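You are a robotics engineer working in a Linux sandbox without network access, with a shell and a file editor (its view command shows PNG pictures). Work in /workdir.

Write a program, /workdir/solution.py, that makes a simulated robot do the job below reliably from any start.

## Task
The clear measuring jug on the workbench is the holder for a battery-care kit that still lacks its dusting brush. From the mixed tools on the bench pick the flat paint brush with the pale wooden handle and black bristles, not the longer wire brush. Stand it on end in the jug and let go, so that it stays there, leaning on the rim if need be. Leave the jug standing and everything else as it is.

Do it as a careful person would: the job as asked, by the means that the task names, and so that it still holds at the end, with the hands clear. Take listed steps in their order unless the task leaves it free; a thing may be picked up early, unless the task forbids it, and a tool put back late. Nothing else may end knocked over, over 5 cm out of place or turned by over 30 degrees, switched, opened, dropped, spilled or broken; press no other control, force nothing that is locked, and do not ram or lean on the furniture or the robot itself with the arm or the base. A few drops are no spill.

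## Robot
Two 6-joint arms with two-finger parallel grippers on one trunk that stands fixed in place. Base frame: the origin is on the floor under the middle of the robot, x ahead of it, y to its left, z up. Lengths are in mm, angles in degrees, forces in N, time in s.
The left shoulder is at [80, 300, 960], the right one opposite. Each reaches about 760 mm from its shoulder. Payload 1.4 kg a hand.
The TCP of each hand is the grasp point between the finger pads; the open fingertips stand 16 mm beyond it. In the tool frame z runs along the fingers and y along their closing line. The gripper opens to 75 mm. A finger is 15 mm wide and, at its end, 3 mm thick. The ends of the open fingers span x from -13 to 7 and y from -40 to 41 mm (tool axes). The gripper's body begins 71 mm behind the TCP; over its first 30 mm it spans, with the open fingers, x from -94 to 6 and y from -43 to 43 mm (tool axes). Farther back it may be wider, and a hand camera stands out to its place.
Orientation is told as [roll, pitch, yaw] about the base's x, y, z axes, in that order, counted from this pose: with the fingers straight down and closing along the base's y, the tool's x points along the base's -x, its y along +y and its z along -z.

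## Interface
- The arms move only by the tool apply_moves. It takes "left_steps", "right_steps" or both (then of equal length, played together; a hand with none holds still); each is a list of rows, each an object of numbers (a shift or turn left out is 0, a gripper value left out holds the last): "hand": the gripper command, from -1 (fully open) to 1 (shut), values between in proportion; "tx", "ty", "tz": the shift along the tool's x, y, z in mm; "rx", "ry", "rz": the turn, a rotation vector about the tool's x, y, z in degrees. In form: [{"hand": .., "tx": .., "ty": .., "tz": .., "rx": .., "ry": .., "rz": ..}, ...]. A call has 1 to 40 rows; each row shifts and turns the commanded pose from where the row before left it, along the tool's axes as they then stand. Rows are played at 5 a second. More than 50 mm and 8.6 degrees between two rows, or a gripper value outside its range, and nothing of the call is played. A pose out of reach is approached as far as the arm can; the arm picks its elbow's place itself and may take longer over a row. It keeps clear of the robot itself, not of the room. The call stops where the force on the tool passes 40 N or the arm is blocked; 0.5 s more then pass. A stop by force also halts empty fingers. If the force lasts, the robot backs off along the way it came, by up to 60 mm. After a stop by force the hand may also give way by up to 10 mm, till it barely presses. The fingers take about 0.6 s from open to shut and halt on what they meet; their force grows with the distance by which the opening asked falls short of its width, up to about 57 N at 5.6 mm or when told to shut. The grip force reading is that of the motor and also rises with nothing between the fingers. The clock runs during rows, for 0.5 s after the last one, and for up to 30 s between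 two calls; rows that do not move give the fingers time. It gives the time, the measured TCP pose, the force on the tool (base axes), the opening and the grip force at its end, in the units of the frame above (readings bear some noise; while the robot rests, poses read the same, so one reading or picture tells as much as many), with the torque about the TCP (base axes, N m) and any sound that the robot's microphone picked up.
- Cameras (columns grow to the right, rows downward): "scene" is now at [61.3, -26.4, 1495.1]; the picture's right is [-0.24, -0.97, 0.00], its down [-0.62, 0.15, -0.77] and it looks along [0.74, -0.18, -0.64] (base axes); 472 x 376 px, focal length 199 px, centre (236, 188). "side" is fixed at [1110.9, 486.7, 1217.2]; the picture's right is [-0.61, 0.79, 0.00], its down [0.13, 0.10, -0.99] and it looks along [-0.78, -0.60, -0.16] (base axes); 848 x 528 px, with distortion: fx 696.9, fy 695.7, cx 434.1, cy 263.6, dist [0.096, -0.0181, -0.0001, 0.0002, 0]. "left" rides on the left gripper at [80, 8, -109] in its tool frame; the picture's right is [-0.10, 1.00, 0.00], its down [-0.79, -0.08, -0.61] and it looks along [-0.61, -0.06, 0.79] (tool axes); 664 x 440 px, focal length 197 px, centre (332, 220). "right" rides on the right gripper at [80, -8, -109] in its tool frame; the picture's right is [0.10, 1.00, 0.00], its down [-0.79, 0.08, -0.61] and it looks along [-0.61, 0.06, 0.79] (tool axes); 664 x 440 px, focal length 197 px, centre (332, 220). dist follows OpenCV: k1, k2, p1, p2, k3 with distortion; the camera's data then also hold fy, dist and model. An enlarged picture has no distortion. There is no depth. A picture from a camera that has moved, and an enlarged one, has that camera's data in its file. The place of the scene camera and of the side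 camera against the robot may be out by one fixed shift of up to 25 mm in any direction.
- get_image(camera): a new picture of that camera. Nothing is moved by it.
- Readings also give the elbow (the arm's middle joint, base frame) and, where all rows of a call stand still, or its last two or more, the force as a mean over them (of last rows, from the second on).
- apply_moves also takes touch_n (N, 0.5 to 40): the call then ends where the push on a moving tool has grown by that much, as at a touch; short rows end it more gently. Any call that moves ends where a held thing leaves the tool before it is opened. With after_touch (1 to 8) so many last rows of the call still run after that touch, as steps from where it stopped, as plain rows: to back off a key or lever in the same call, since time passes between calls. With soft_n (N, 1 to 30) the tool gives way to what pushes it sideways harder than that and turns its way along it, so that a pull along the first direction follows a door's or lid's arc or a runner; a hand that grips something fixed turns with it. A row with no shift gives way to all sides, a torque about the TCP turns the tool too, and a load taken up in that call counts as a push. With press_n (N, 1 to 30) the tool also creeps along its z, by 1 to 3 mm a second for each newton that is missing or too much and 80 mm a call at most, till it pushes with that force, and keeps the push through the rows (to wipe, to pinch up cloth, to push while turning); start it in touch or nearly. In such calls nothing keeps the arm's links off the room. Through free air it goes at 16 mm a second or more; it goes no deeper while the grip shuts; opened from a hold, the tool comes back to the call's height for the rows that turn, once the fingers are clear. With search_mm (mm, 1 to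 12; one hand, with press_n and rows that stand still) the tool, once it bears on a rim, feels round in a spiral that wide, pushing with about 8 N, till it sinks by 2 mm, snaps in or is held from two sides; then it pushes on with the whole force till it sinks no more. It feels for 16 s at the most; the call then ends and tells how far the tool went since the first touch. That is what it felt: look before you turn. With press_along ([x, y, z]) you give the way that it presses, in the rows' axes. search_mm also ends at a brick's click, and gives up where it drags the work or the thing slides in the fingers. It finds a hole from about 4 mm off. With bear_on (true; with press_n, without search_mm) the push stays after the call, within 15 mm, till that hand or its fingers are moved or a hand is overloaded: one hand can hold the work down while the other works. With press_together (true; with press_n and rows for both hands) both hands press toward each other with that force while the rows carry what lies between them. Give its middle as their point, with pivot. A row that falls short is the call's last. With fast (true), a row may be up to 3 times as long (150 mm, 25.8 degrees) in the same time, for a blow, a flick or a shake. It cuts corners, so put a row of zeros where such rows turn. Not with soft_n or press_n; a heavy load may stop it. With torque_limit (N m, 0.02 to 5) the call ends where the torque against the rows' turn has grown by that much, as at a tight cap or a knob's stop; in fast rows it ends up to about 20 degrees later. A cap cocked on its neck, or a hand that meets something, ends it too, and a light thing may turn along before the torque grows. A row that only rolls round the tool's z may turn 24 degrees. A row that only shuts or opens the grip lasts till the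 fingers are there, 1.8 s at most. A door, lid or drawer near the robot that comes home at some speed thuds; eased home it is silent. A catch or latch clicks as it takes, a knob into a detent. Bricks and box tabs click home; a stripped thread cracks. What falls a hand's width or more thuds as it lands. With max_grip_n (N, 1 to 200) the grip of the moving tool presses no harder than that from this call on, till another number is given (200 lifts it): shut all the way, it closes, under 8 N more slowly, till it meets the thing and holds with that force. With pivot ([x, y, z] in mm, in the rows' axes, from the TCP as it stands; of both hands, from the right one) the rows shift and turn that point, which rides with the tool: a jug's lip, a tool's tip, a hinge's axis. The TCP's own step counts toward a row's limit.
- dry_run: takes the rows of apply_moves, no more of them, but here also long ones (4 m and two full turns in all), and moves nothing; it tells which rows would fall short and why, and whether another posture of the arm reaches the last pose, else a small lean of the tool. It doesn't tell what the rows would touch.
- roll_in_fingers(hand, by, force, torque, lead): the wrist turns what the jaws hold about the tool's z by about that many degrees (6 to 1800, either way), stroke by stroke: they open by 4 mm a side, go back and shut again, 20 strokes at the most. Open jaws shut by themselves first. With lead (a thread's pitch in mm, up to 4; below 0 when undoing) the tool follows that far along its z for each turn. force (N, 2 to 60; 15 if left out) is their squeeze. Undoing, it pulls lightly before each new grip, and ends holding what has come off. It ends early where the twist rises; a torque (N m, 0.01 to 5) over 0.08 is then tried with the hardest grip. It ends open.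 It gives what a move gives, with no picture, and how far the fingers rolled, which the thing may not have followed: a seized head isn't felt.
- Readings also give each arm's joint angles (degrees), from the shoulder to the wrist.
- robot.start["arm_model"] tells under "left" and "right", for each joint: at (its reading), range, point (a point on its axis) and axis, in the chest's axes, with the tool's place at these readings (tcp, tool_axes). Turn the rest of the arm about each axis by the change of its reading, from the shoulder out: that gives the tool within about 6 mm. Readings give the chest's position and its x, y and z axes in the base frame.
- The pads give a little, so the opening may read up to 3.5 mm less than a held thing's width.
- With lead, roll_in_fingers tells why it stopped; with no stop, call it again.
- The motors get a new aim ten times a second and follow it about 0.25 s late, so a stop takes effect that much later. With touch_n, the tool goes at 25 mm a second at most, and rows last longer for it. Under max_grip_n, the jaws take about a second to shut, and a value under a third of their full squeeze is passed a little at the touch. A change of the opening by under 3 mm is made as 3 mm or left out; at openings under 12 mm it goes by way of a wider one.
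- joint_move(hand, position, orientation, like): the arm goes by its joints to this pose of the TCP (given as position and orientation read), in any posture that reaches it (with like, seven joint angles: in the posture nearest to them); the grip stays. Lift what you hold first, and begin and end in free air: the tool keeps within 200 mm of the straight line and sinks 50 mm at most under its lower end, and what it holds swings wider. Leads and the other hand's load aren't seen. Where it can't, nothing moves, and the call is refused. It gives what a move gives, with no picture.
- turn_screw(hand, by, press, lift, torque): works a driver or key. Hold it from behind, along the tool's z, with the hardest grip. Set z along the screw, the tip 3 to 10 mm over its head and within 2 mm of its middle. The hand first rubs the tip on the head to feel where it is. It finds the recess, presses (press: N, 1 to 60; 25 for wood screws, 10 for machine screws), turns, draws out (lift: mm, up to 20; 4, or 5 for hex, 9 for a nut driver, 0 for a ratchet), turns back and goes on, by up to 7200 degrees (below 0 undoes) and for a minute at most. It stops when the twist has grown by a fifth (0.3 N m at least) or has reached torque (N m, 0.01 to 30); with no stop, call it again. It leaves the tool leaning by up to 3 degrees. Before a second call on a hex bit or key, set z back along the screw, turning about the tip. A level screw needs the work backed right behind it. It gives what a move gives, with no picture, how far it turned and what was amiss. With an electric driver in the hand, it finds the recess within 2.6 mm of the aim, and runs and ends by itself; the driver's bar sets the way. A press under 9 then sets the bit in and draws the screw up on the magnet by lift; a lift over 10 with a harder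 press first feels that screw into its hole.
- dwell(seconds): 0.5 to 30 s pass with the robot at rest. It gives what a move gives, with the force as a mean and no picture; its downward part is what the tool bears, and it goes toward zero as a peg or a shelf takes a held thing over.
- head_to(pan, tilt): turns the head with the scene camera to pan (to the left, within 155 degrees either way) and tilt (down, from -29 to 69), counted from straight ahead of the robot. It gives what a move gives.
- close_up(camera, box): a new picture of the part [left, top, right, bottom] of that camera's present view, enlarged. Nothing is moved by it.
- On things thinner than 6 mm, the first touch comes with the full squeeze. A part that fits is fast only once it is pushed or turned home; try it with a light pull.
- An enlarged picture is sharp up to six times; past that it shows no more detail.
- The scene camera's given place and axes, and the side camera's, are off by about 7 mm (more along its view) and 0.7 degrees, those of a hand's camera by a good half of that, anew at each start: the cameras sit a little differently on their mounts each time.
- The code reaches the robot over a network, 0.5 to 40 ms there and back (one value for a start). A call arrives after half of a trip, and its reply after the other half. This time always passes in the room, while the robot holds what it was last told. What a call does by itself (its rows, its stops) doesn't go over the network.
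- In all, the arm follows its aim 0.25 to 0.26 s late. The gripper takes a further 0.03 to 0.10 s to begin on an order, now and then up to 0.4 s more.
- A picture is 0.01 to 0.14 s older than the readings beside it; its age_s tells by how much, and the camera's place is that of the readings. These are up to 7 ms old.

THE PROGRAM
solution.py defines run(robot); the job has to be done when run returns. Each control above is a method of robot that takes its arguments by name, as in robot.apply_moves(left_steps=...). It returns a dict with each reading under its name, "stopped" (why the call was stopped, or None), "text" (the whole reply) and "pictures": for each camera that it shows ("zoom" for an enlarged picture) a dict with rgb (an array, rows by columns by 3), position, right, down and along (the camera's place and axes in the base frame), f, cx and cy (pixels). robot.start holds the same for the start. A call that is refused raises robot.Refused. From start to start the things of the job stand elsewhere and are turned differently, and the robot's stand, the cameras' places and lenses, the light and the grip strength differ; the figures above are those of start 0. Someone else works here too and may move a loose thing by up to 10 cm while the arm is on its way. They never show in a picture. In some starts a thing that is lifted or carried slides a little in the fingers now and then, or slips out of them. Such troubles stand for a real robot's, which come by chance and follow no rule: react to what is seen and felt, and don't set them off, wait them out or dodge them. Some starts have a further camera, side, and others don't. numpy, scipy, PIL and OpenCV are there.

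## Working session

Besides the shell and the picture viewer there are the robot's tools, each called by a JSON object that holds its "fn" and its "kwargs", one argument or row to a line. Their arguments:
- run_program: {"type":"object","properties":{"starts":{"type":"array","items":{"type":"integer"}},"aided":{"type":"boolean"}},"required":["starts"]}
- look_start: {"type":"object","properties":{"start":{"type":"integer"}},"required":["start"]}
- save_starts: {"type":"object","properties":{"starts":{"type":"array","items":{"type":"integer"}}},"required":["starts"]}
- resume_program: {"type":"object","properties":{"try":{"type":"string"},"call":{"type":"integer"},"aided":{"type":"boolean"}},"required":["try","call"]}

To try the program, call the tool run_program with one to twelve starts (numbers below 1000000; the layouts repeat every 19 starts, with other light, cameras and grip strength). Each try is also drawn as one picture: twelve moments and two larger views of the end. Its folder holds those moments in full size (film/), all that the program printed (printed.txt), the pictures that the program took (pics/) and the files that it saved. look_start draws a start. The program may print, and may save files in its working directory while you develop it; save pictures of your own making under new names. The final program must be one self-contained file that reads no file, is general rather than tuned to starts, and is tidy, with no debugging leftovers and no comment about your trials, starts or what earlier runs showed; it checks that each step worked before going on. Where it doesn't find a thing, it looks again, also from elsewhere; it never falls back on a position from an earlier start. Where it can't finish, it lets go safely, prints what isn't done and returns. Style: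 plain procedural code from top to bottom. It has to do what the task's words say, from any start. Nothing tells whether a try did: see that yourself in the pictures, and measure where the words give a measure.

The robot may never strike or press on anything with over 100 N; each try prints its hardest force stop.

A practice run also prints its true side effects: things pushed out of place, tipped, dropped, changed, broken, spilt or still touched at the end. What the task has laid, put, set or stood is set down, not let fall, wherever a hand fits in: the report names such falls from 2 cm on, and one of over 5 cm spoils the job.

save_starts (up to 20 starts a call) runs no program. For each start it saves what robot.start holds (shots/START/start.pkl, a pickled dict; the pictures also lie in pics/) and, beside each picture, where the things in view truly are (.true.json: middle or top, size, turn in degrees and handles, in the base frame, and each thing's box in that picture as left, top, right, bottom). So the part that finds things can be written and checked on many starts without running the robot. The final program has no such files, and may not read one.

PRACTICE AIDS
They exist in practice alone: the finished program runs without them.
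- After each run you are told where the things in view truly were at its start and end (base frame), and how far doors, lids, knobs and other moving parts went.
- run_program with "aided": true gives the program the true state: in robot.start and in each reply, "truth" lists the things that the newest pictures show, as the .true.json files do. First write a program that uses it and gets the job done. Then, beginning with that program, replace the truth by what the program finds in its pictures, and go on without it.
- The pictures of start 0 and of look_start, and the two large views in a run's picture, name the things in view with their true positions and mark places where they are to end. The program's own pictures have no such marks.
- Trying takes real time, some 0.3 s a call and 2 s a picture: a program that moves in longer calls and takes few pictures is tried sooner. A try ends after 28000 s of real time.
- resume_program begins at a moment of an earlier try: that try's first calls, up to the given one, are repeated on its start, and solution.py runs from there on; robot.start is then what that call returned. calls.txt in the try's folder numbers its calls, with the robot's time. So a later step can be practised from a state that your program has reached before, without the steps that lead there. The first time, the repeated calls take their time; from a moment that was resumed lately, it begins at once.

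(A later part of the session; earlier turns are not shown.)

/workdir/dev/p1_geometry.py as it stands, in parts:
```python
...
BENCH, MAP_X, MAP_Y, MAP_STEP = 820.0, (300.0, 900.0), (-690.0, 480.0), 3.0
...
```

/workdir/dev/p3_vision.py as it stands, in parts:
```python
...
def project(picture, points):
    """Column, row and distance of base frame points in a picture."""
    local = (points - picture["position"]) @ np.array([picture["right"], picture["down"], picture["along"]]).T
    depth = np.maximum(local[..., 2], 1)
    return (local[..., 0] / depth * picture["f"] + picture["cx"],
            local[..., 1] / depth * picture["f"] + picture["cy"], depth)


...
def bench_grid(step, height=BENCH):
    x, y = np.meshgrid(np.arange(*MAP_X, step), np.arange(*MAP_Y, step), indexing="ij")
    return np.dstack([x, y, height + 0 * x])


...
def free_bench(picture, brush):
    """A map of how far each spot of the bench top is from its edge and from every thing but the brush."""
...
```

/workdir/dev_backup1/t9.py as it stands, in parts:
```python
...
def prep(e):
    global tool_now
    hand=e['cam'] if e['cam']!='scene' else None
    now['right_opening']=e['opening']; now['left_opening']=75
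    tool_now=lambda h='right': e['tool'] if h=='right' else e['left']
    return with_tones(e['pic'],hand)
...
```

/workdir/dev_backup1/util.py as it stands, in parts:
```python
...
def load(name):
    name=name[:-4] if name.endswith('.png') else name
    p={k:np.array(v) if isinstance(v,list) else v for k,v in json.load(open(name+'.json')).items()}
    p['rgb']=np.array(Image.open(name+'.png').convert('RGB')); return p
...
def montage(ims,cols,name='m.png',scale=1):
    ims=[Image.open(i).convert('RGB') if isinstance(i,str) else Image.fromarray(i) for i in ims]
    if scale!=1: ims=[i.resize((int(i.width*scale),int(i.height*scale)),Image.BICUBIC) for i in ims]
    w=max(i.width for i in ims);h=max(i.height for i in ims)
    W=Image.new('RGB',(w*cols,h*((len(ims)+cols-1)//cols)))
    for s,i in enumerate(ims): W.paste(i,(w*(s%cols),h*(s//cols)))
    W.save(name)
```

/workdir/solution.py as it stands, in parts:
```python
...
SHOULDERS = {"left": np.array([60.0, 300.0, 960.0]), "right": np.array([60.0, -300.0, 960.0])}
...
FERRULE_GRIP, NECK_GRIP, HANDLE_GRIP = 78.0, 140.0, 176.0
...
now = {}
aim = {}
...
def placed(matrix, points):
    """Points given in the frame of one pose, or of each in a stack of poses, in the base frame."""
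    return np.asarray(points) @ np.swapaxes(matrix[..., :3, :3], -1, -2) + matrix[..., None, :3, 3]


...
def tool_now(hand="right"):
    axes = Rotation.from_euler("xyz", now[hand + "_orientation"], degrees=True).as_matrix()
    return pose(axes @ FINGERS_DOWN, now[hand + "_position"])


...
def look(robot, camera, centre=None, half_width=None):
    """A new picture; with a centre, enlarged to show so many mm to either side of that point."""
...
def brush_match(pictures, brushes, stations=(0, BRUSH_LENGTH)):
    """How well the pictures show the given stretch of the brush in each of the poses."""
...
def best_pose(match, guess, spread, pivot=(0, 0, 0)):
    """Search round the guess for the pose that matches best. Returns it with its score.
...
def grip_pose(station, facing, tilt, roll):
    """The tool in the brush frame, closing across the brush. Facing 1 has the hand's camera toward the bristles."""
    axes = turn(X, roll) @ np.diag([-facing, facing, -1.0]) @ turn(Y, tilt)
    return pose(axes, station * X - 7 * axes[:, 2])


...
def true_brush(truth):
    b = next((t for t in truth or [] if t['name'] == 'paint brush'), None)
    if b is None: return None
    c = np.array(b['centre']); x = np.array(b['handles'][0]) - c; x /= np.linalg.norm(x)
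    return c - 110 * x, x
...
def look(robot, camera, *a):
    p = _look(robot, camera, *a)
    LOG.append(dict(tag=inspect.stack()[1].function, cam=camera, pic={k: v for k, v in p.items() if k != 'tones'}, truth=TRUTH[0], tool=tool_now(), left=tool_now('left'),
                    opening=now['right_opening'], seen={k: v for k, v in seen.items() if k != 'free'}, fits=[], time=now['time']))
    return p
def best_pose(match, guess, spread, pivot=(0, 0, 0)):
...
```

{"fn": "run_program", "kwargs": {
  "starts": [12,14,15,16,17,18]
}}

```text
start 12: the program ran to its end; ended at 175 s after 151 calls; force stops 0; side effects: none; picture: runs/016_start12/film.png
truly, at the start (base frame, mm): paint brush middle [540.0, -290.0, 828.0], turned -160.0 degrees; measuring jug middle [580.0, 35.0, 892.0], turned -90.0 degrees; cross screwdriver middle [470.0, 120.0, 835.0], turned -90.0 degrees; insulating tape middle [610.0, 200.0, 829.0], turned -90.0 degrees; wing nut of the left red link clamp middle [698.0, 220.0, 827.0], turned to 0.0 degrees (shut 0.0, open 180.0); insulating tape middle [580.0, 50.0, 833.0], turned -90.0 degrees; left red link clamp middle [715.0, 191.0, 827.0], turned -90.0 degrees; middle bench drawer middle [641.0, 130.0, 701.0], slid to 0.0 (shut 0.0, open 360.0); wing nut of the left black link clamp middle [768.0, 220.0, 827.0], turned to 0.0 degrees (shut 0.0, open 180.0); multimeter dial middle [785.0, 315.0, 861.0], turned to 0.0 degrees (shut -50.0, open 50.0); left black link clamp middle [785.0, 191.0, 827.0], turned -90.0 degrees; multimeter middle [816.0, 315.0, 837.0], turned -90.0 degrees; right bench drawer middle [641.0, -437.0, 701.0], slid to 0.0 (shut 0.0, open 360.0)
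truly, at the end (base frame, mm): paint brush middle [545.0, 22.0, 949.0], turned 36.0 degrees; measuring jug middle [580.0, 35.0, 892.0], turned -90.0 degrees; cross screwdriver middle [470.0, 120.0, 835.0], turned -90.0 degrees; insulating tape middle [610.0, 200.0, 829.0], turned -90.0 degrees; wing nut of the black inverter clamp middle [723.0, -399.0, 827.0], turned to 0.0 degrees (shut 0.0, open 180.0); black inverter clamp middle [740.0, -429.0, 827.0], turned -90.0 degrees; right red link clamp middle [715.0, -311.0, 827.0], turned 90.0 degrees; right bench drawer middle [641.0, -437.0, 701.0], slid to 0.0 (shut 0.0, open 360.0); wing nut of the right red link clamp middle [732.0, -341.0, 828.0], turned to -0.0 degrees (shut 0.0, open 180.0); wing nut of the left red link clamp middle [698.0, 220.0, 827.0], turned to 0.0 degrees (shut 0.0, open 180.0); multimeter dial middle [785.0, 315.0, 861.0], turned to 0.0 degrees (shut -50.0, open 50.0)
truly, parts that move: wing nut of the left red link clamp turns from 0 (shut) to 180 (open) degrees: 0 at the start, 0 to 0 on the way, 0 at the end; middle bench drawer slides from 0 (shut) to 360 (open) mm: 0 at the start, 0 to 0 on the way, 0 at the end; wing nut of the left black link clamp turns from 0 (shut) to 180 (open) degrees: 0 at the start, 0 to 0 on the way, 0 at the end; multimeter dial turns from -50 (shut) to 50 (open) degrees: 0 at the start, 0 to 0 on the way, 0 at the end; right bench drawer slides from 0 (shut) to 360 (open) mm: 0 at the start, 0 to 0 on the way, 0 at the end; wing nut of the black inverter clamp turns from 0 (shut) to 180 (open) degrees: 0 at the start, 0 to 0 on the way, 0 at the end; wing nut of the right red link clamp turns from 0 (shut) to 180 (open) degrees: -0 at the start, -0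 to -0 on the way, -0 at the end
 10 pick [ 532. -284.] 20 s 78 z [10.  0.] skew 0 ease 28 64/82/77
 16 from_hand 0.75 d[ 11 -11  -3   2  -2   0]
 19 from_hand 0.68 d[-3 -3  1  0 -1 -1]
 25 lower [ 1. -1. 24.]
The right hand stopped short: stopped in row 8 (right hand): the held thing left the tool; the commanded pose is now the measured one
   picked False 0.0
 37 pick [ 543. -301.] 20 s 78 z [10.  0.] skew 0 ease 26 64/83/77
 44 from_hand 0.76 d[ 0  0 -5  0 -2  0]
 46 from_hand 0.69 d[-2  0  2  0 -1  0]
 52 lower [ 0. -0. 24.]
   picked True 50.2
 71 lower [ 1.  0. 27.]
 92 pick [ 495. -236.] 105 s 176 z [-20.  -6.] skew 0 ease 20 64/82/74
 99 from_hand 0.74 d[10 -1  0  0 -4  0]
102 from_hand 0.73 d[-1  2 -3  0 -1 -1]
108 lower [ 0. -0. 27.]
   picked True 30.0
128 in_hand 0.70 d[-1 -6 -4 -2  1  0]
129 over_jug 0.64 d[-15   5 -10  -1  -2   1] foot[  5.  -8. 179.] ax[-15.   2.] J74/68
134 over_jug 0.65 d[-1  4  0 -2  0  1] foot[-15.  -0. 160.] ax[-13.   1.] J74/67
138 over_jug 0.67 d[ 0 -1  0 -2  0  0] foot[-13.  -1. 165.] ax[-13.   0.] J75/67
142 over_jug 0.68 d[1 1 1 1 0 0] foot[-14.   2. 107.] ax[-13.  -0.] J75/66
154 lower [-0. -0.  0.]
release 
166 stands 0.80 d[ 3 -2  2 31  3 -2] foot[-8. -8. 28.] ax[-18.   1.] J77/65
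The brush stands in the jug.

start 14: the program ran to its end; ended at 221 s after 156 calls; force stops 0; side effects: none; picture: runs/016_start14/film.png
truly, at the start (base frame, mm): paint brush middle [498.0, -135.0, 828.0], turned -55.0 degrees; measuring jug middle [580.0, 135.0, 892.0], turned -90.0 degrees; cross screwdriver middle [470.0, 220.0, 835.0], turned -90.0 degrees; insulating tape middle [610.0, 300.0, 829.0], turned -90.0 degrees; insulating tape middle [580.0, 150.0, 833.0], turned -90.0 degrees; right bench drawer middle [641.0, -337.0, 701.0], slid to 0.0 (shut 0.0, open 360.0); middle bench drawer middle [641.0, 230.0, 701.0], slid to 0.0 (shut 0.0, open 360.0); left red link clamp middle [715.0, 291.0, 827.0], turned -90.0 degrees; wing nut of the black inverter clamp middle [723.0, -299.0, 827.0], turned to 0.0 degrees (shut 0.0, open 180.0); right red link clamp middle [715.0, -211.0, 827.0], turned 90.0 degrees; wing nut of the right red link clamp middle [732.0, -241.0, 828.0], turned to -0.0 degrees (shut 0.0, open 180.0); black inverter clamp middle [740.0, -329.0, 827.0], turned -90.0 degrees; left black link clamp middle [785.0, 291.0, 827.0], turned -90.0 degrees; right black link clamp middle [785.0, -211.0, 827.0], turned 90.0 degrees; red link cable middle [723.0, 40.0, 826.0]; multimeter middle [816.0, 415.0, 837.0], turned -90.0 degrees
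truly, at the end (base frame, mm): paint brush middle [548.0, 126.0, 943.0], turned 50.0 degrees; measuring jug middle [580.0, 135.0, 892.0], turned -90.0 degrees; cross screwdriver middle [470.0, 220.0, 835.0], turned -90.0 degrees; insulating tape middle [610.0, 300.0, 829.0], turned -90.0 degrees; insulating tape middle [580.0, 149.0, 833.0], turned -90.0 degrees; left red link clamp middle [715.0, 291.0, 827.0], turned -90.0 degrees; wing nut of the black inverter clamp middle [723.0, -299.0, 827.0], turned to 0.0 degrees (shut 0.0, open 180.0); black inverter clamp middle [740.0, -329.0, 827.0], turned -90.0 degrees; right bench drawer middle [641.0, -337.0, 701.0], slid to 0.0 (shut 0.0, open 360.0); multimeter dial middle [785.0, 415.0, 861.0], turned to 0.0 degrees (shut -50.0, open 50.0); wing nut of the right red link clamp middle [732.0, -241.0, 828.0], turned to -0.0 degrees (shut 0.0, open 180.0); right red link clamp middle [715.0, -211.0, 827.0], turned 90.0 degrees
truly, parts that move: right bench drawer slides from 0 (shut) to 360 (open) mm: 0 at the start, 0 to 0 on the way, 0 at the end; middle bench drawer slides from 0 (shut) to 360 (open) mm: 0 at the start, 0 to 0 on the way, 0 at the end; wing nut of the black inverter clamp turns from 0 (shut) to 180 (open) degrees: 0 at the start, 0 to 0 on the way, 0 at the end; wing nut of the right red link clamp turns from 0 (shut) to 180 (open) degrees: -0 at the start, -0 to -0 on the way, -0 at the end; multimeter dial turns from -50 (shut) to 50 (open) degrees: 0 at the start, 0 to 0 on the way, 0 at the end; wing nut of the left red link clamp turns from 0 (shut) to 180 (open) degrees: 0 at the start, 0 to 0 on the way, 0 at the end; wing nut of the left black link clamp turns from 0 (shut) to 180 (open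) degrees: 0 at the start, 0 to 0 on the way, 0 at the end
 20 pick [ 482. -158.] 124 s 176 z [-20.   0.] skew 0 ease 23 66/82/75
 27 from_hand 0.74 d[ 11 -24  -1   0  -4   5]
 30 from_hand 0.61 d[-62   4 -21   1  -1   0]
 33 from_hand 0.64 d[-7  4  0 -1  6  0]
 34 from_hand 0.65 d[1 0 1 0 7 0]
 40 lower [ 1.  2. 45.]
   picked True 30.2
The right hand stopped short: stopped in row 9 (right hand): the held thing left the tool; the commanded pose is now the measured one
release 
 83 pick [ 524. -176.] 125 s 176 z [-20.   0.] skew 0 ease 20 66/82/73
 90 from_hand 0.73 d[ 0 -2 -3 -1 -1  5]
 93 from_hand 0.67 d[ -3  -1 -16   1   6   1]
 99 lower [ 0.  1. 43.]
   picked True 30.4
The right hand stopped short: stopped in row 12 (right hand): the held thing left the tool; the commanded pose is now the measured one
release 
141 pick [ 546. -145.] 124 s 176 z [-20.  -6.] skew 0 ease 22 66/82/75
148 from_hand 0.75 d[-2 -1 -2  0  0  5]
152 from_hand 0.69 d[-1 -3 -2  0  1  0]
157 lower [ 1.  1. 33.]
   picked True 30.2
174 in_hand 0.66 d[-2 -3 -7 -1  0  4]
175 over_jug 0.69 d[ 1  9  2  0 -1 -2] foot[ -9.  -6. 192.] ax[-15.   3.] J74/67
182 over_jug 0.66 d[0 2 1 1 0 0] foot[-15.   2. 162.] ax[-13.  -0.] J69/65
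186 over_jug 0.67 d[-1 -1  0 -1  1  0] foot[-15.  -1. 109.] ax[-12.   0.] J67/65
198 lower [ 1.  1. -0.]
release 
212 stands 0.77 d[ 3 -1 -1 -1 -1 -1] foot[ 4.  2. 28.] ax[-24.  -1.] J79/64
The brush stands in the jug.

start 15: the program ran to its end; ended at 145 s after 127 calls; force stops 0; side effects: none; picture: runs/016_start15/film.png
truly, at the start (base frame, mm): paint brush middle [560.0, -207.0, 828.0], turned -127.0 degrees; measuring jug middle [580.0, 85.0, 892.0], turned -90.0 degrees; cross screwdriver middle [470.0, 170.0, 835.0], turned -90.0 degrees; insulating tape middle [610.0, 250.0, 829.0], turned -90.0 degrees; insulating tape middle [580.0, 100.0, 833.0], turned -90.0 degrees; wing nut of the left red link clamp middle [698.0, 270.0, 827.0], turned to 0.0 degrees (shut 0.0, open 180.0); right bench drawer middle [641.0, -387.0, 701.0], slid to 0.0 (shut 0.0, open 360.0); right red link clamp middle [715.0, -261.0, 827.0], turned 90.0 degrees; left red link clamp middle [715.0, 241.0, 827.0], turned -90.0 degrees; middle bench drawer middle [641.0, 180.0, 701.0], slid to 0.0 (shut 0.0, open 360.0); wing nut of the black inverter clamp middle [723.0, -349.0, 827.0], turned to 0.0 degrees (shut 0.0, open 180.0); wing nut of the right red link clamp middle [732.0, -291.0, 828.0], turned to -0.0 degrees (shut 0.0, open 180.0); black inverter clamp middle [740.0, -379.0, 827.0], turned -90.0 degrees; wing nut of the left black link clamp middle [768.0, 270.0, 827.0], turned to 0.0 degrees (shut 0.0, open 180.0); right black link clamp middle [785.0, -261.0, 827.0], turned 90.0 degrees; multimeter dial middle [785.0, 365.0, 861.0], turned to 0.0 degrees (shut -50.0, open 50.0)
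truly, at the end (base frame, mm): paint brush middle [546.0, 71.0, 949.0], turned 39.0 degrees; measuring jug middle [580.0, 85.0, 892.0], turned -90.0 degrees; cross screwdriver middle [470.0, 170.0, 835.0], turned -90.0 degrees; insulating tape middle [610.0, 250.0, 829.0], turned -90.0 degrees; wing nut of the black inverter clamp middle [723.0, -349.0, 827.0], turned to 0.0 degrees (shut 0.0, open 180.0); black inverter clamp middle [740.0, -379.0, 827.0], turned -90.0 degrees; wing nut of the left red link clamp middle [698.0, 270.0, 827.0], turned to 0.0 degrees (shut 0.0, open 180.0); right bench drawer middle [641.0, -387.0, 701.0], slid to 0.0 (shut 0.0, open 360.0); right red link clamp middle [715.0, -261.0, 827.0], turned 90.0 degrees; wing nut of the right red link clamp middle [732.0, -291.0, 828.0], turned to -0.0 degrees (shut 0.0, open 180.0); left red link clamp middle [715.0, 241.0, 827.0], turned -90.0 degrees; multimeter dial middle [785.0, 365.0, 861.0], turned to 0.0 degrees (shut -50.0, open 50.0); insulating tape middle [580.0, 100.0, 833.0], turned -90.0 degrees
truly, parts that move: wing nut of the left red link clamp turns from 0 (shut) to 180 (open) degrees: 0 at the start, 0 to 0 on the way, 0 at the end; right bench drawer slides from 0 (shut) to 360 (open) mm: 0 at the start, 0 to 0 on the way, 0 at the end; middle bench drawer slides from 0 (shut) to 360 (open) mm: 0 at the start, 0 to 0 on the way, 0 at the end; wing nut of the black inverter clamp turns from 0 (shut) to 180 (open) degrees: 0 at the start, 0 to 0 on the way, 0 at the end; wing nut of the right red link clamp turns from 0 (shut) to 180 (open) degrees: -0 at the start, -0 to -0 on the way, -0 at the end; wing nut of the left black link clamp turns from 0 (shut) to 180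 (open) degrees: 0 at the start, 0 to 0 on the way, 0 at the end; multimeter dial turns from -50 (shut) to 50 (open) degrees: 0 at the start, 0 to 0 on the way, 0 at the end; wing nut of the right black link clamp turns from 0 (shut) to 180 (open) degrees: -0 at the start, -0 to -0 on the way, -0 at the end
 10 pick [ 563. -195.] 53 s 78 z [15.  0.] skew 0 ease 22 67/82/77
 18 from_hand 0.72 d[-5 -5 -5  1 -2 -1]
 20 from_hand 0.71 d[-70 -11   3   0  -1   1]
 23 from_hand 0.68 d[ 2 -2  0  2 -1  0]
 32 lower [ 0.  0. 24.]
   picked True 50.2
 49 lower [ 1.  1. 26.]
 70 pick [ 480. -305.] 91 s 176 z [-20.  -6.] skew 0 ease 23 68/82/73
 76 from_hand 0.70 d[-1  3 -3  1  1 -1]
 79 from_hand 0.74 d[ 0  0 -1  1  0  0]
 84 lower [ 0.  1. 27.]
   picked True 30.2
100 in_hand 0.66 d[-1 -5 -5 -1  4  0]
102 over_jug 0.64 d[-11   0  -8   0  -2   1] foot[ -7. -14. 181.] ax[-12.   2.] J77/69
106 over_jug 0.62 d[ 0  2  2  2 -1  2] foot[-15.  -4. 164.] ax[-14.   2.] J73/68
111 over_jug 0.64 d[ 1  4  1 -1 -1  1] foot[-11.   1. 164.] ax[-14.   1.] J70/68
115 over_jug 0.66 d[ 0  0 -1  1  1  0] foot[-12.  -3. 106.] ax[-13.   1.] J71/67
123 lower [0. 0. 1.]
release 
137 stands 0.79 d[ 3 -3 -4  2 -3  2] foot[-5. -8. 29.] ax[-19.   1.] J79/68
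The brush stands in the jug.

start 16: the program ran to its end; ended at 296 s after 217 calls; force stops 0; side effects: none; picture: runs/016_start16/film.png
truly, at the start (base frame, mm): paint brush middle [557.0, -177.0, 828.0], turned -113.0 degrees; measuring jug middle [630.0, 85.0, 892.0], turned -90.0 degrees; cross screwdriver middle [520.0, 170.0, 835.0], turned -90.0 degrees; insulating tape middle [660.0, 250.0, 829.0], turned -90.0 degrees; insulating tape middle [630.0, 100.0, 833.0], turned -90.0 degrees; right bench drawer middle [691.0, -387.0, 701.0], slid to 0.0 (shut 0.0, open 360.0); middle bench drawer middle [691.0, 180.0, 701.0], slid to 0.0 (shut 0.0, open 360.0); left red link clamp middle [765.0, 241.0, 827.0], turned -90.0 degrees; right red link clamp middle [765.0, -261.0, 827.0], turned 90.0 degrees; wing nut of the black inverter clamp middle [773.0, -349.0, 827.0], turned to 0.0 degrees (shut 0.0, open 180.0); wing nut of the right red link clamp middle [782.0, -291.0, 828.0], turned to -0.0 degrees (shut 0.0, open 180.0); black inverter clamp middle [790.0, -379.0, 827.0], turned -90.0 degrees; multimeter dial middle [835.0, 365.0, 861.0], turned to 0.0 degrees (shut -50.0, open 50.0); left black link clamp middle [835.0, 241.0, 827.0], turned -90.0 degrees; right black link clamp middle [835.0, -261.0, 827.0], turned 90.0 degrees
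truly, at the end (base frame, mm): paint brush middle [594.0, 74.0, 949.0], turned 35.0 degrees; measuring jug middle [630.0, 85.0, 892.0], turned -90.0 degrees; cross screwdriver middle [520.0, 170.0, 835.0], turned -90.0 degrees; insulating tape middle [660.0, 250.0, 829.0], turned -90.0 degrees; wing nut of the black inverter clamp middle [773.0, -349.0, 827.0], turned to 0.0 degrees (shut 0.0, open 180.0); right bench drawer middle [691.0, -387.0, 701.0], slid to 0.0 (shut 0.0, open 360.0)
truly, parts that move: right bench drawer slides from 0 (shut) to 360 (open) mm: 0 at the start, 0 to 0 on the way, 0 at the end; middle bench drawer slides from 0 (shut) to 360 (open) mm: 0 at the start, 0 to 0 on the way, 0 at the end; wing nut of the black inverter clamp turns from 0 (shut) to 180 (open) degrees: 0 at the start, 0 to 0 on the way, 0 at the end; wing nut of the right red link clamp turns from 0 (shut) to 180 (open) degrees: -0 at the start, -0 to -0 on the way, -0 at the end; multimeter dial turns from -50 (shut) to 50 (open) degrees: 0 at the start, 0 to 0 on the way, 0 at the end; wing nut of the left red link clamp turns from 0 (shut) to 180 (open) degrees: 0 at the start, 0 to 0 on the way, 0 at the end; wing nut of the right black link clamp turns from 0 (shut) to 180 (open) degrees: -0 at the start, -0 to -0 on the way, -0 at the end; wing nut of the left black link clamp turns from 0 (shut) to 180 (open) degrees: 0 at the start, 0 to 0 on the way, 0 at the end
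 10 pick [ 574. -171.] 66 s 78 z [24.  0.] skew 0 ease 26 62/75/77
 18 from_hand 0.68 d[-21  17   2   3   1   1]
 22 from_hand 0.69 d[-15 -52  -4   4   1   0]
 24 from_hand 0.68 d[ 3 -1  0  4  0  1]
 31 lower [ 1. -0. 25.]
   picked True 50.4
 46 lower [ 0.  0. 30.]
 66 pick [ 503. -347.] 90 s 176 z [-20.  -6.] skew 0 ease 24 63/76/71
 72 from_hand 0.71 d[-2 -2  4  2  0  0]
 75 from_hand 0.67 d[-2 -4  1  3 -1  0]
 84 lower [0. 0. 7.]
The fingers shut to 55 mm, not on the brush.
   picked False 55.2
116 pick [ 505. -349.] 90 s 176 z [-20.  -6.] skew 0 ease 24 63/76/71
122 from_hand 0.72 d[0 0 4 0 0 1]
124 from_hand 0.67 d[ 0 -4  1  3 -1  0]
133 lower [ 1. -0.  7.]
The fingers shut to 55 mm, not on the brush.
   picked False 54.7
165 pick [ 505. -349.] 90 s 176 z [-20.  -6.] skew 0 ease 24 63/76/71
171 from_hand 0.73 d[ 0  0  5  2 -1  1]
174 from_hand 0.68 d[ 0 -4  0  2 -1  0]
183 lower [ 0. -0.  7.]
The fingers shut to 47 mm, not on the brush.
   picked False 46.6
215 pick [ 499. -350.] 95 s 176 z [-20.   0.] skew 0 ease 20 63/76/73
222 from_hand 0.77 d[0 0 3 0 0 1]
224 from_hand 0.75 d[ 0 -4 -1  1 -1  0]
233 lower [ 1. -1. 14.]
   picked True 30.1
249 in_hand 0.62 d[ 1 -1  2  1  1  5]
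251 over_jug 0.64 d[12 -4  5  2 -4  0] foot[-21. -23. 205.] ax[-17.   5.] J75/67
257 over_jug 0.67 d[-2  1  2  0 -1  0] foot[-10.  -1. 164.] ax[-15.   0.] J66/65
262 over_jug 0.66 d[0 4 0 1 0 2] foot[-12.   1. 113.] ax[-14.   2.] J62/63
273 lower [0. 1. 0.]
release 
287 stands 0.76 d[ 4 -1  0  5 -3  1] foot[-10.  -2.  29.] ax[-18.   0.] J73/64
The brush stands in the jug.

start 17: the program ran to its end; ended at 145 s after 125 calls; force stops 0; side effects: none; picture: runs/016_start17/film.png
truly, at the start (base frame, mm): paint brush middle [500.0, -204.0, 828.0], turned -17.0 degrees; measuring jug middle [530.0, 135.0, 892.0], turned -90.0 degrees; cross screwdriver middle [420.0, 220.0, 835.0], turned -90.0 degrees; insulating tape middle [560.0, 300.0, 829.0], turned -90.0 degrees; insulating tape middle [530.0, 150.0, 833.0], turned -90.0 degrees; right bench drawer middle [591.0, -337.0, 701.0], slid to 0.0 (shut 0.0, open 360.0); left red link clamp middle [665.0, 291.0, 827.0], turned -90.0 degrees; middle bench drawer middle [591.0, 230.0, 701.0], slid to 0.0 (shut 0.0, open 360.0); wing nut of the black inverter clamp middle [673.0, -299.0, 827.0], turned to 0.0 degrees (shut 0.0, open 180.0); right red link clamp middle [665.0, -211.0, 827.0], turned 90.0 degrees; wing nut of the right red link clamp middle [682.0, -241.0, 828.0], turned to -0.0 degrees (shut 0.0, open 180.0); black inverter clamp middle [690.0, -329.0, 827.0], turned -90.0 degrees; wing nut of the left black link clamp middle [718.0, 320.0, 827.0], turned to 0.0 degrees (shut 0.0, open 180.0); left black link clamp middle [735.0, 291.0, 827.0], turned -90.0 degrees; right black link clamp middle [735.0, -211.0, 827.0], turned 90.0 degrees; wing nut of the right black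 link clamp middle [752.0, -241.0, 828.0], turned to -0.0 degrees (shut 0.0, open 180.0)
truly, at the end (base frame, mm): paint brush middle [516.0, 135.0, 919.0], turned 45.0 degrees; measuring jug middle [530.0, 135.0, 892.0], turned -90.0 degrees; cross screwdriver middle [420.0, 220.0, 835.0], turned -90.0 degrees; insulating tape middle [560.0, 300.0, 829.0], turned -90.0 degrees; left red link clamp middle [665.0, 291.0, 827.0], turned -90.0 degrees; wing nut of the black inverter clamp middle [673.0, -299.0, 827.0], turned to 0.0 degrees (shut 0.0, open 180.0); black inverter clamp middle [690.0, -329.0, 827.0], turned -90.0 degrees; multimeter dial middle [735.0, 415.0, 861.0], turned to 0.0 degrees (shut -50.0, open 50.0); insulating tape middle [520.0, 140.0, 833.0], turned -90.0 degrees; right bench drawer middle [591.0, -337.0, 701.0], slid to 0.0 (shut 0.0, open 360.0); wing nut of the right red link clamp middle [682.0, -241.0, 828.0], turned to -0.0 degrees (shut 0.0, open 180.0); multimeter middle [766.0, 415.0, 837.0], turned -90.0 degrees; right red link clamp middle [665.0, -211.0, 827.0], turned 90.0 degrees; spanner middle [706.0, -635.0, 823.0], turned -25.0 degrees; left black link clamp middle [735.0, 291.0, 827.0], turned -90.0 degrees; middle bench drawer middle [591.0, 230.0, 701.0], slid to 0.0 (shut 0.0, open 360.0)
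truly, parts that move: right bench drawer slides from 0 (shut) to 360 (open) mm: 0 at the start, 0 to 0 on the way, 0 at the end; middle bench drawer slides from 0 (shut) to 360 (open) mm: 0 at the start, 0 to 0 on the way, 0 at the end; wing nut of the black inverter clamp turns from 0 (shut) to 180 (open) degrees: 0 at the start, 0 to 0 on the way, 0 at the end; wing nut of the right red link clamp turns from 0 (shut) to 180 (open) degrees: -0 at the start, -0 to -0 on the way, -0 at the end; wing nut of the left black link clamp turns from 0 (shut) to 180 (open) degrees: 0 at the start, 0 to 0 on the way, 0 at the end; wing nut of the right black link clamp turns from 0 (shut) to 180 (open) degrees: -0 at the start, -0 to -0 on the way, -0 at the end; multimeter dial turns from -50 (shut) to 50 (open) degrees: 0 at the start, 0 to 0 on the way, 0 at the end; wing nut of the left red link clamp turns from 0 (shut) to 180 (open) degrees: 0 at the start, 0 to 0 on the way, 0 at the end
 10 pick [ 498. -195.] 163 s 78 z [-15.   0.] skew 0 ease 28 65/79/71
 17 from_hand 0.75 d[ 5  7  7 -1 -5  1]
 22 from_hand 0.71 d[ 1  3  1 -1 -5 -1]
 32 lower [ 1.  0. 13.]
   picked True 50.0
 50 lower [ 1. -1. 26.]
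 68 pick [ 446. -311.] 104 s 176 z [-20.   0.] skew 0 ease 29 65/79/71
 74 from_hand 0.77 d[-10  -3   3  -2   1   2]
 77 from_hand 0.75 d[-2  0  0  1  1  0]
 85 lower [ 0.  0. 18.]
   picked True 30.1
101 in_hand 0.58 d[ 0 -1  2  2  2  2]
103 over_jug 0.66 d[ 0 -4 -3 -2 -2  2] foot[-15. -18. 190.] ax[-14.   4.] J74/69
108 over_jug 0.65 d[-1  3 -1  0  0  0] foot[-12.   2. 164.] ax[-13.   0.] J72/66
113 over_jug 0.64 d[1 0 0 2 0 0] foot[-12.  -1. 109.] ax[-14.   0.] J67/65
122 lower [-0. -0.  1.]
release 
136 stands 0.79 d[-21  -8  -1 -24  -3  -1] foot[36. -4. 11.] ax[-30.   0.] J80/66
The brush stands in the jug.

start 18: the program ran to its end; ended at 98 s after 84 calls; force stops 0; side effects: none; picture: runs/016_start18/film.png
truly, at the start (base frame, mm): paint brush middle [559.0, -168.0, 828.0], turned 71.0 degrees; measuring jug middle [580.0, 85.0, 892.0], turned -90.0 degrees; cross screwdriver middle [470.0, 170.0, 835.0], turned -90.0 degrees; insulating tape middle [610.0, 250.0, 829.0], turned -90.0 degrees; insulating tape middle [580.0, 100.0, 833.0], turned -90.0 degrees; wing nut of the left red link clamp middle [698.0, 270.0, 827.0], turned to 0.0 degrees (shut 0.0, open 180.0); right bench drawer middle [641.0, -387.0, 701.0], slid to 0.0 (shut 0.0, open 360.0); right red link clamp middle [715.0, -261.0, 827.0], turned 90.0 degrees; left red link clamp middle [715.0, 241.0, 827.0], turned -90.0 degrees; wing nut of the black inverter clamp middle [723.0, -349.0, 827.0], turned to 0.0 degrees (shut 0.0, open 180.0); middle bench drawer middle [641.0, 180.0, 701.0], slid to 0.0 (shut 0.0, open 360.0); black inverter clamp middle [740.0, -379.0, 827.0], turned -90.0 degrees; wing nut of the left black link clamp middle [768.0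, 270.0, 827.0], turned to 0.0 degrees (shut 0.0, open 180.0); right black link clamp middle [785.0, -261.0, 827.0], turned 90.0 degrees; multimeter dial middle [785.0, 365.0, 861.0], turned to 0.0 degrees (shut -50.0, open 50.0); left black link clamp middle [785.0, 241.0, 827.0], turned -90.0 degrees
truly, at the end (base frame, mm): paint brush middle [563.0, 89.0, 919.0], turned 35.0 degrees; measuring jug middle [580.0, 85.0, 892.0], turned -90.0 degrees; cross screwdriver middle [470.0, 170.0, 835.0], turned -90.0 degrees; insulating tape middle [610.0, 250.0, 829.0], turned -90.0 degrees; wing nut of the black inverter clamp middle [723.0, -349.0, 827.0], turned to 0.0 degrees (shut 0.0, open 180.0); black inverter clamp middle [740.0, -379.0, 827.0], turned -90.0 degrees; right bench drawer middle [641.0, -387.0, 701.0], slid to 0.0 (shut 0.0, open 360.0); wing nut of the left red link clamp middle [698.0, 270.0, 827.0], turned to 0.0 degrees (shut 0.0, open 180.0); right red link clamp middle [715.0, -261.0, 827.0], turned 90.0 degrees; wing nut of the right red link clamp middle [732.0, -291.0, 828.0], turned to -0.0 degrees (shut 0.0, open 180.0); left red link clamp middle [715.0, 241.0, 827.0], turned -90.0 degrees; multimeter dial middle [785.0, 365.0, 861.0], turned to 0.0 degrees (shut -50.0, open 50.0)
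truly, parts that move: wing nut of the left red link clamp turns from 0 (shut) to 180 (open) degrees: 0 at the start, 0 to 0 on the way, 0 at the end; right bench drawer slides from 0 (shut) to 360 (open) mm: 0 at the start, 0 to 0 on the way, 0 at the end; wing nut of the black inverter clamp turns from 0 (shut) to 180 (open) degrees: 0 at the start, 0 to 0 on the way, 0 at the end; middle bench drawer slides from 0 (shut) to 360 (open) mm: 0 at the start, 0 to 0 on the way, 0 at the end; wing nut of the left black link clamp turns from 0 (shut) to 180 (open) degrees: 0 at the start, 0 to 0 on the way, 0 at the end; multimeter dial turns from -50 (shut) to 50 (open) degrees: 0 at the start, 0 to 0 on the way, 0 at the end; wing nut of the right red link clamp turns from 0 (shut) to 180 (open) degrees: -0 at the start, -0 to -0 on the way, -0 at the end; wing nut of the right black link clamp turns from 0 (shut) to 180 (open) degrees: -0 at the start, -0 to -0 on the way, -0 at the end
 20 pick [ 564. -190.] -108 s 176 z [-20.   0.] skew 0 ease 7 61/78/76
 25 from_hand 0.69 d[-14 -10  -5   1   2   0]
 28 from_hand 0.72 d[-4 -6  5  1  1  0]
 31 from_hand 0.74 d[0 1 2 1 1 0]
 41 lower [ 1.  0. 19.]
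   picked True 30.2
 59 in_hand 0.66 d[ 0 -3  2  0  1  3]
 61 over_jug 0.63 d[-25  -6  -2   2   1   1] foot[-12. -23. 160.] ax[-11.   4.] J73/67
 65 over_jug 0.67 d[-1 -4  0  3 -1 -2] foot[-14.  -1. 163.] ax[-13.  -1.] J73/66
 68 over_jug 0.60 d[ 0 -2 -1  1  0  0] foot[-11.  -3. 109.] ax[-14.   0.] J72/66
 76 lower [-0.  0.  1.]
release 
 90 stands 0.76 d[ -9  -7   0 -15  -5   2] foot[ 35. -11.  24.] ax[-32.   5.] J80/64
The brush stands in the jug.
```

```bash
cd /workdir; python dev/show.py 3 0.65 'brush_from_hand:right' runs/016_start14@26-160 ; cp m.png m1.png; ls runs/016_start16/film runs/016_start14/film; python dev/show.py 3 0.65 'brush_from_hand:right' runs/016_start16@70-80 runs/016_start16@220-230
```

```text
8
runs/016_start14/film:
00_0s.png
01_10s.png
02_32s.png
03_50s.png
04_72s.png
05_83s.png
06_108s.png
07_129s.png
08_141s.png
09_171s.png
10_196s.png
11_221s.png

runs/016_start16/film:
00_0s.png
01_12s.png
02_35s.png
03_58s.png
04_83s.png
05_105s.png
06_124s.png
07_155s.png
08_180s.png
09_222s.png
10_257s.png
11_296s.png
4
```

View /workdir/m1.png

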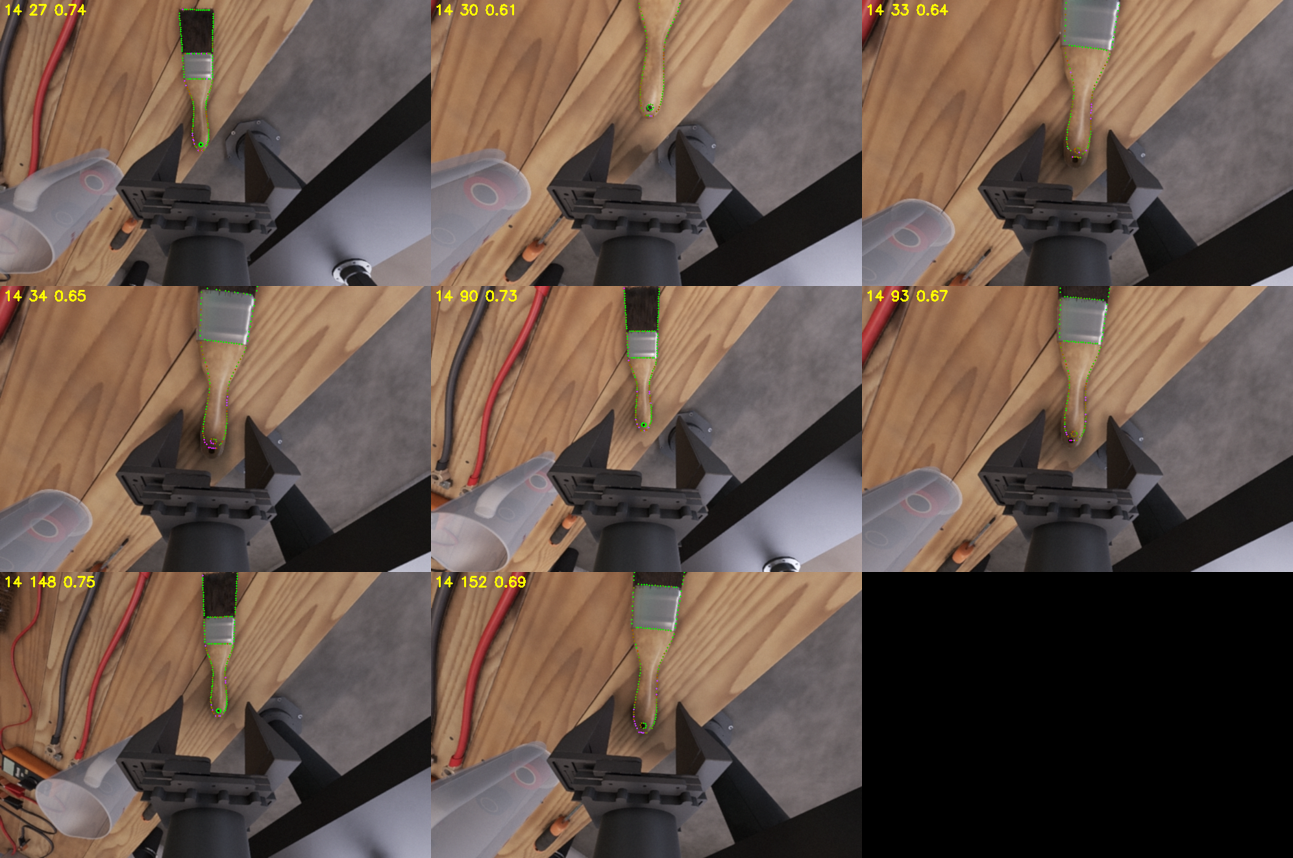

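View /workdir/m.png

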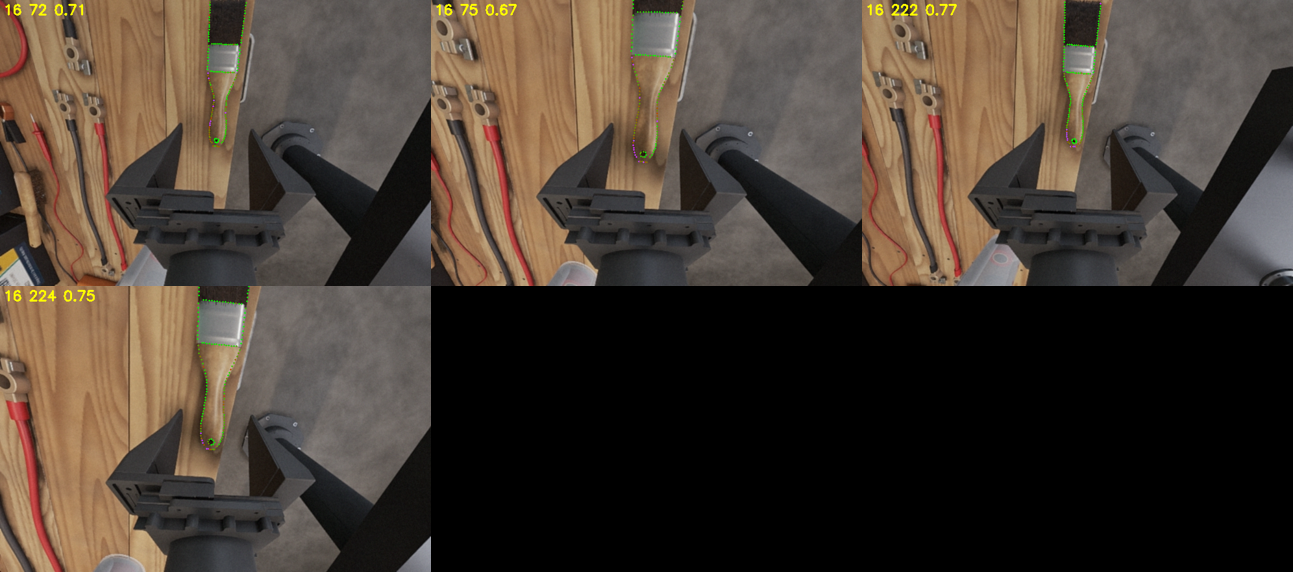

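```bash
cd /workdir; cat > dev/t20.py <<'E'
__name__='lib'
exec(open('dev/t9.py').read())
ims=[]
for d in sorted(glob.glob('runs/01[56]_*')):
    L=pickle.load(open(d+'/log.pkl','rb'))
    idx=[i for i,e in enumerate(L) if e['tag']=='survey']
    i=idx[2] if len(idx)>2 else idx[0]
    e=L[i]; p=prep(e); B=max(L[i+2]['fits'][-3:],key=lambda f:f['score'])['pose']; J=L[i+1]['fits'][-1]['pose']
    F=free_bench(p,B); cols=[int((y-MAP_Y[0])/3) for y in (-350,-250,-150)]
    print(d[5:],'jug x %.0f'%J[0,3],'front - jug',[round(MAP_X[0]+3*np.flatnonzero(F[:,c]>0)[0]-J[0,3]) for c in cols])
    if d.endswith(('16','t8','12')):
        g=bench_grid(1.0)[:350,200:750]; u,v,_=project(p,g); im=cv2.remap(p['rgb'],np.float32(u),np.float32(v),1)
        Fb=cv2.resize(F,None,fx=3,fy=3,interpolation=0)[:350,200:750]; im2=im.copy(); im2[Fb==0]//=3; im2[int(J[0,3]-150-300)]=(0,255,0)
        ims+= [np.ascontiguousarray(im[::-1,::-1]),np.ascontiguousarray(im2[::-1,::-1])]
montage(ims,2)
E
python dev/t20.py
```

```text
015_start1 jug x 792 front - jug [-387, -384, -384]
015_start10 jug x 846 front - jug [-438, -438, -435]
015_start5 jug x 860 front - jug [-401, -401, -404]
015_start7 jug x 859 front - jug [-499, -499, -496]
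015_start8 jug x 888 front - jug [-528, -531, -531]Traceback (most recent call last):
  File "/workdir/dev/t20.py", line 13, in <module>
    Fb=cv2.resize(F,None,fx=3,fy=3,interpolation=0)[:350,200:750]; im2=im.copy(); im2[Fb==0]//=3; im2[int(J[0,3]-150-300)]=(0,255,0)
                                                                                                  ~~~^^^^^^^^^^^^^^^^^^^^^
IndexError: index 438 is out of bounds for axis 0 with size 350
```

View /workdir/m.png

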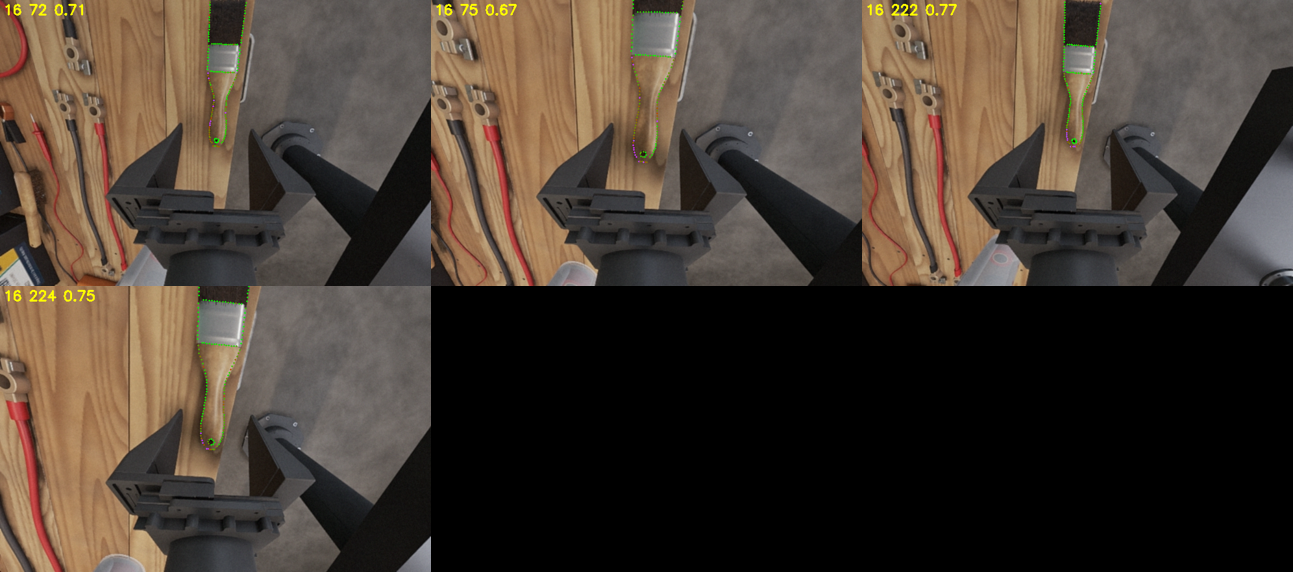

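```bash
cd /workdir; sed -i 's/i=idx\[2\] if len(idx)>2 else idx\[0\]/i=idx[0]/; s/J=L\[i+1\]\[.fits.\]\[-1\]\[.pose.\]/J=L[i+1]["fits"][1]["pose"]; p=corrected(p,pose(np.eye(3),(BENCH-J[2,3])*Z))/' dev/t20.py; python dev/t20.py
```

```text
015_start1 jug x 564 front - jug [-171, -171, -171]
015_start10 jug x 581 front - jug [-176, -176, -173]
015_start5 jug x 627 front - jug [-165, -168, -168]
015_start7 jug x 529 front - jug [-169, -169, -169]
015_start8 jug x 526 front - jug [-163, -163, -163]
015_start9 jug x 576 front - jug [-165, -168, -168]
016_start12 jug x 569 front - jug [-164, -167, -167]
016_start14 jug x 564 front - jug [-168, -168, -168]
016_start15 jug x 582 front - jug [-168, -168, -168]
016_start16 jug x 647 front - jug [-173, -173, -173]
016_start17 jug x 532 front - jug [-172, -169, -169]
016_start18 jug x 584 front - jug [-167, -167, -170]
```

View /workdir/m.png

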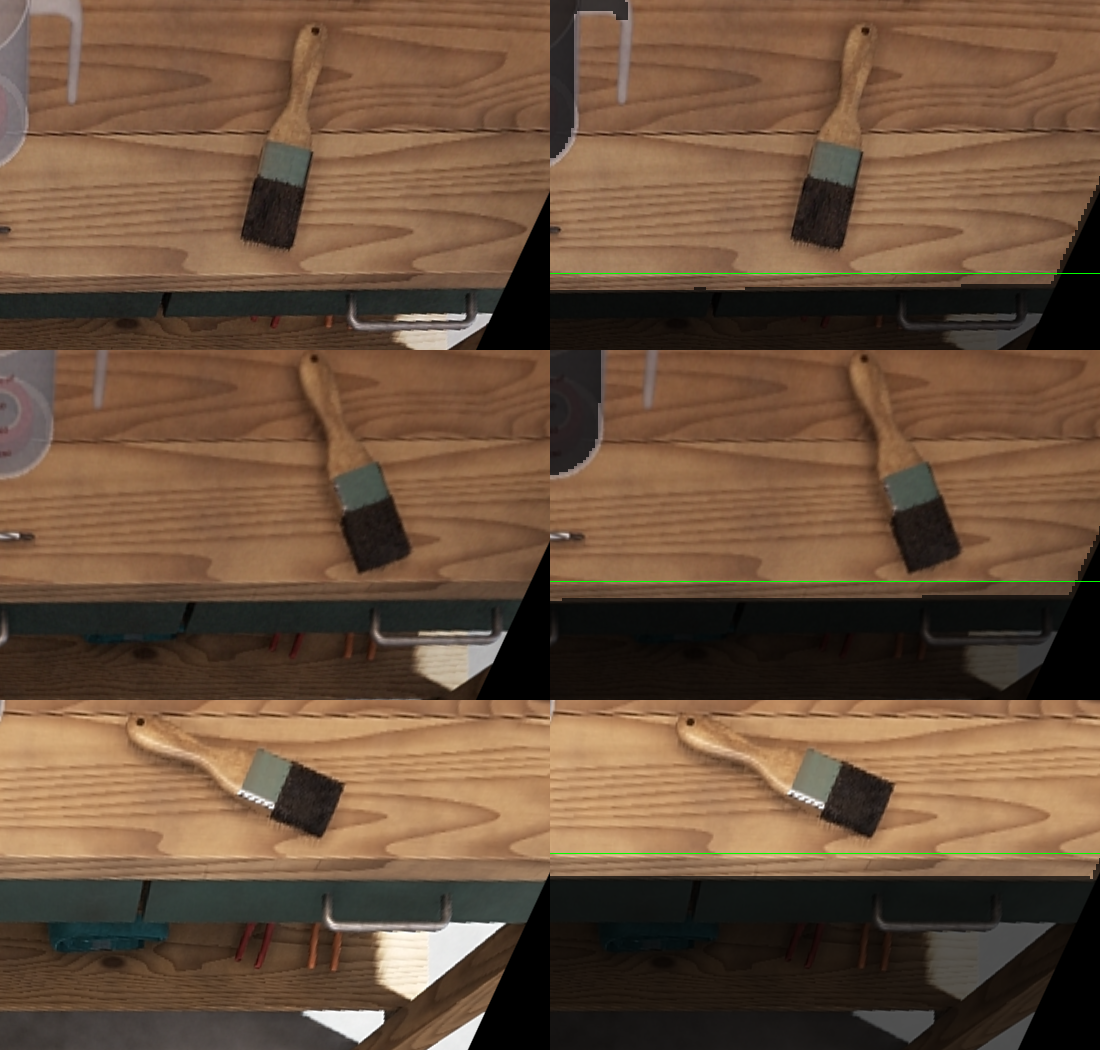

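```bash
cd /workdir; awk '$2>39 && $2<52' runs/016_start14/calls.txt | tr '\n' ';'; echo; awk '$2>98 && $2<110' runs/016_start14/calls.txt | tr '\n' ';'
cat >> solution.py <<'E'

def _run(robot):
    now.update(robot.start); aim.update({hand: tool_now(hand) for hand in SHOULDERS})
    held = np.linalg.inv(grip_pose(HANDLE_GRIP, 1, 20, 0)); p = look(robot, "right")
    B, s = best_pose(lambda poses: brush_match([p], poses), tool_now() @ held, [14, 2, 3, 3, 8, 2], HANDLE_GRIP * X)
    print(s, 'pads at', placed(np.linalg.inv(B) @ tool_now(), [7 * Z]), true_brush(TRUTH[0]), tool_now()[:3, 3], now['right_opening'])
E
```

```text
30 39.7 s apply_moves;31 40.4 s apply_moves;32 41.6 s apply_moves;33 44.1 s apply_moves;34 45.1 s dwell;35 48.6 s apply_moves;36 49.6 s dwell;37 49.6 s get_image;38 49.6 s close_up;39 50.6 s apply_moves;40 51.5 s apply_moves;
64 98.2 s apply_moves;65 98.9 s apply_moves;66 100.0 s apply_moves;67 102.2 s apply_moves;68 103.2 s dwell;69 107.1 s apply_moves;70 108.2 s dwell;71 108.2 s get_image;72 108.2 s close_up;73 109.2 s apply_moves;
```

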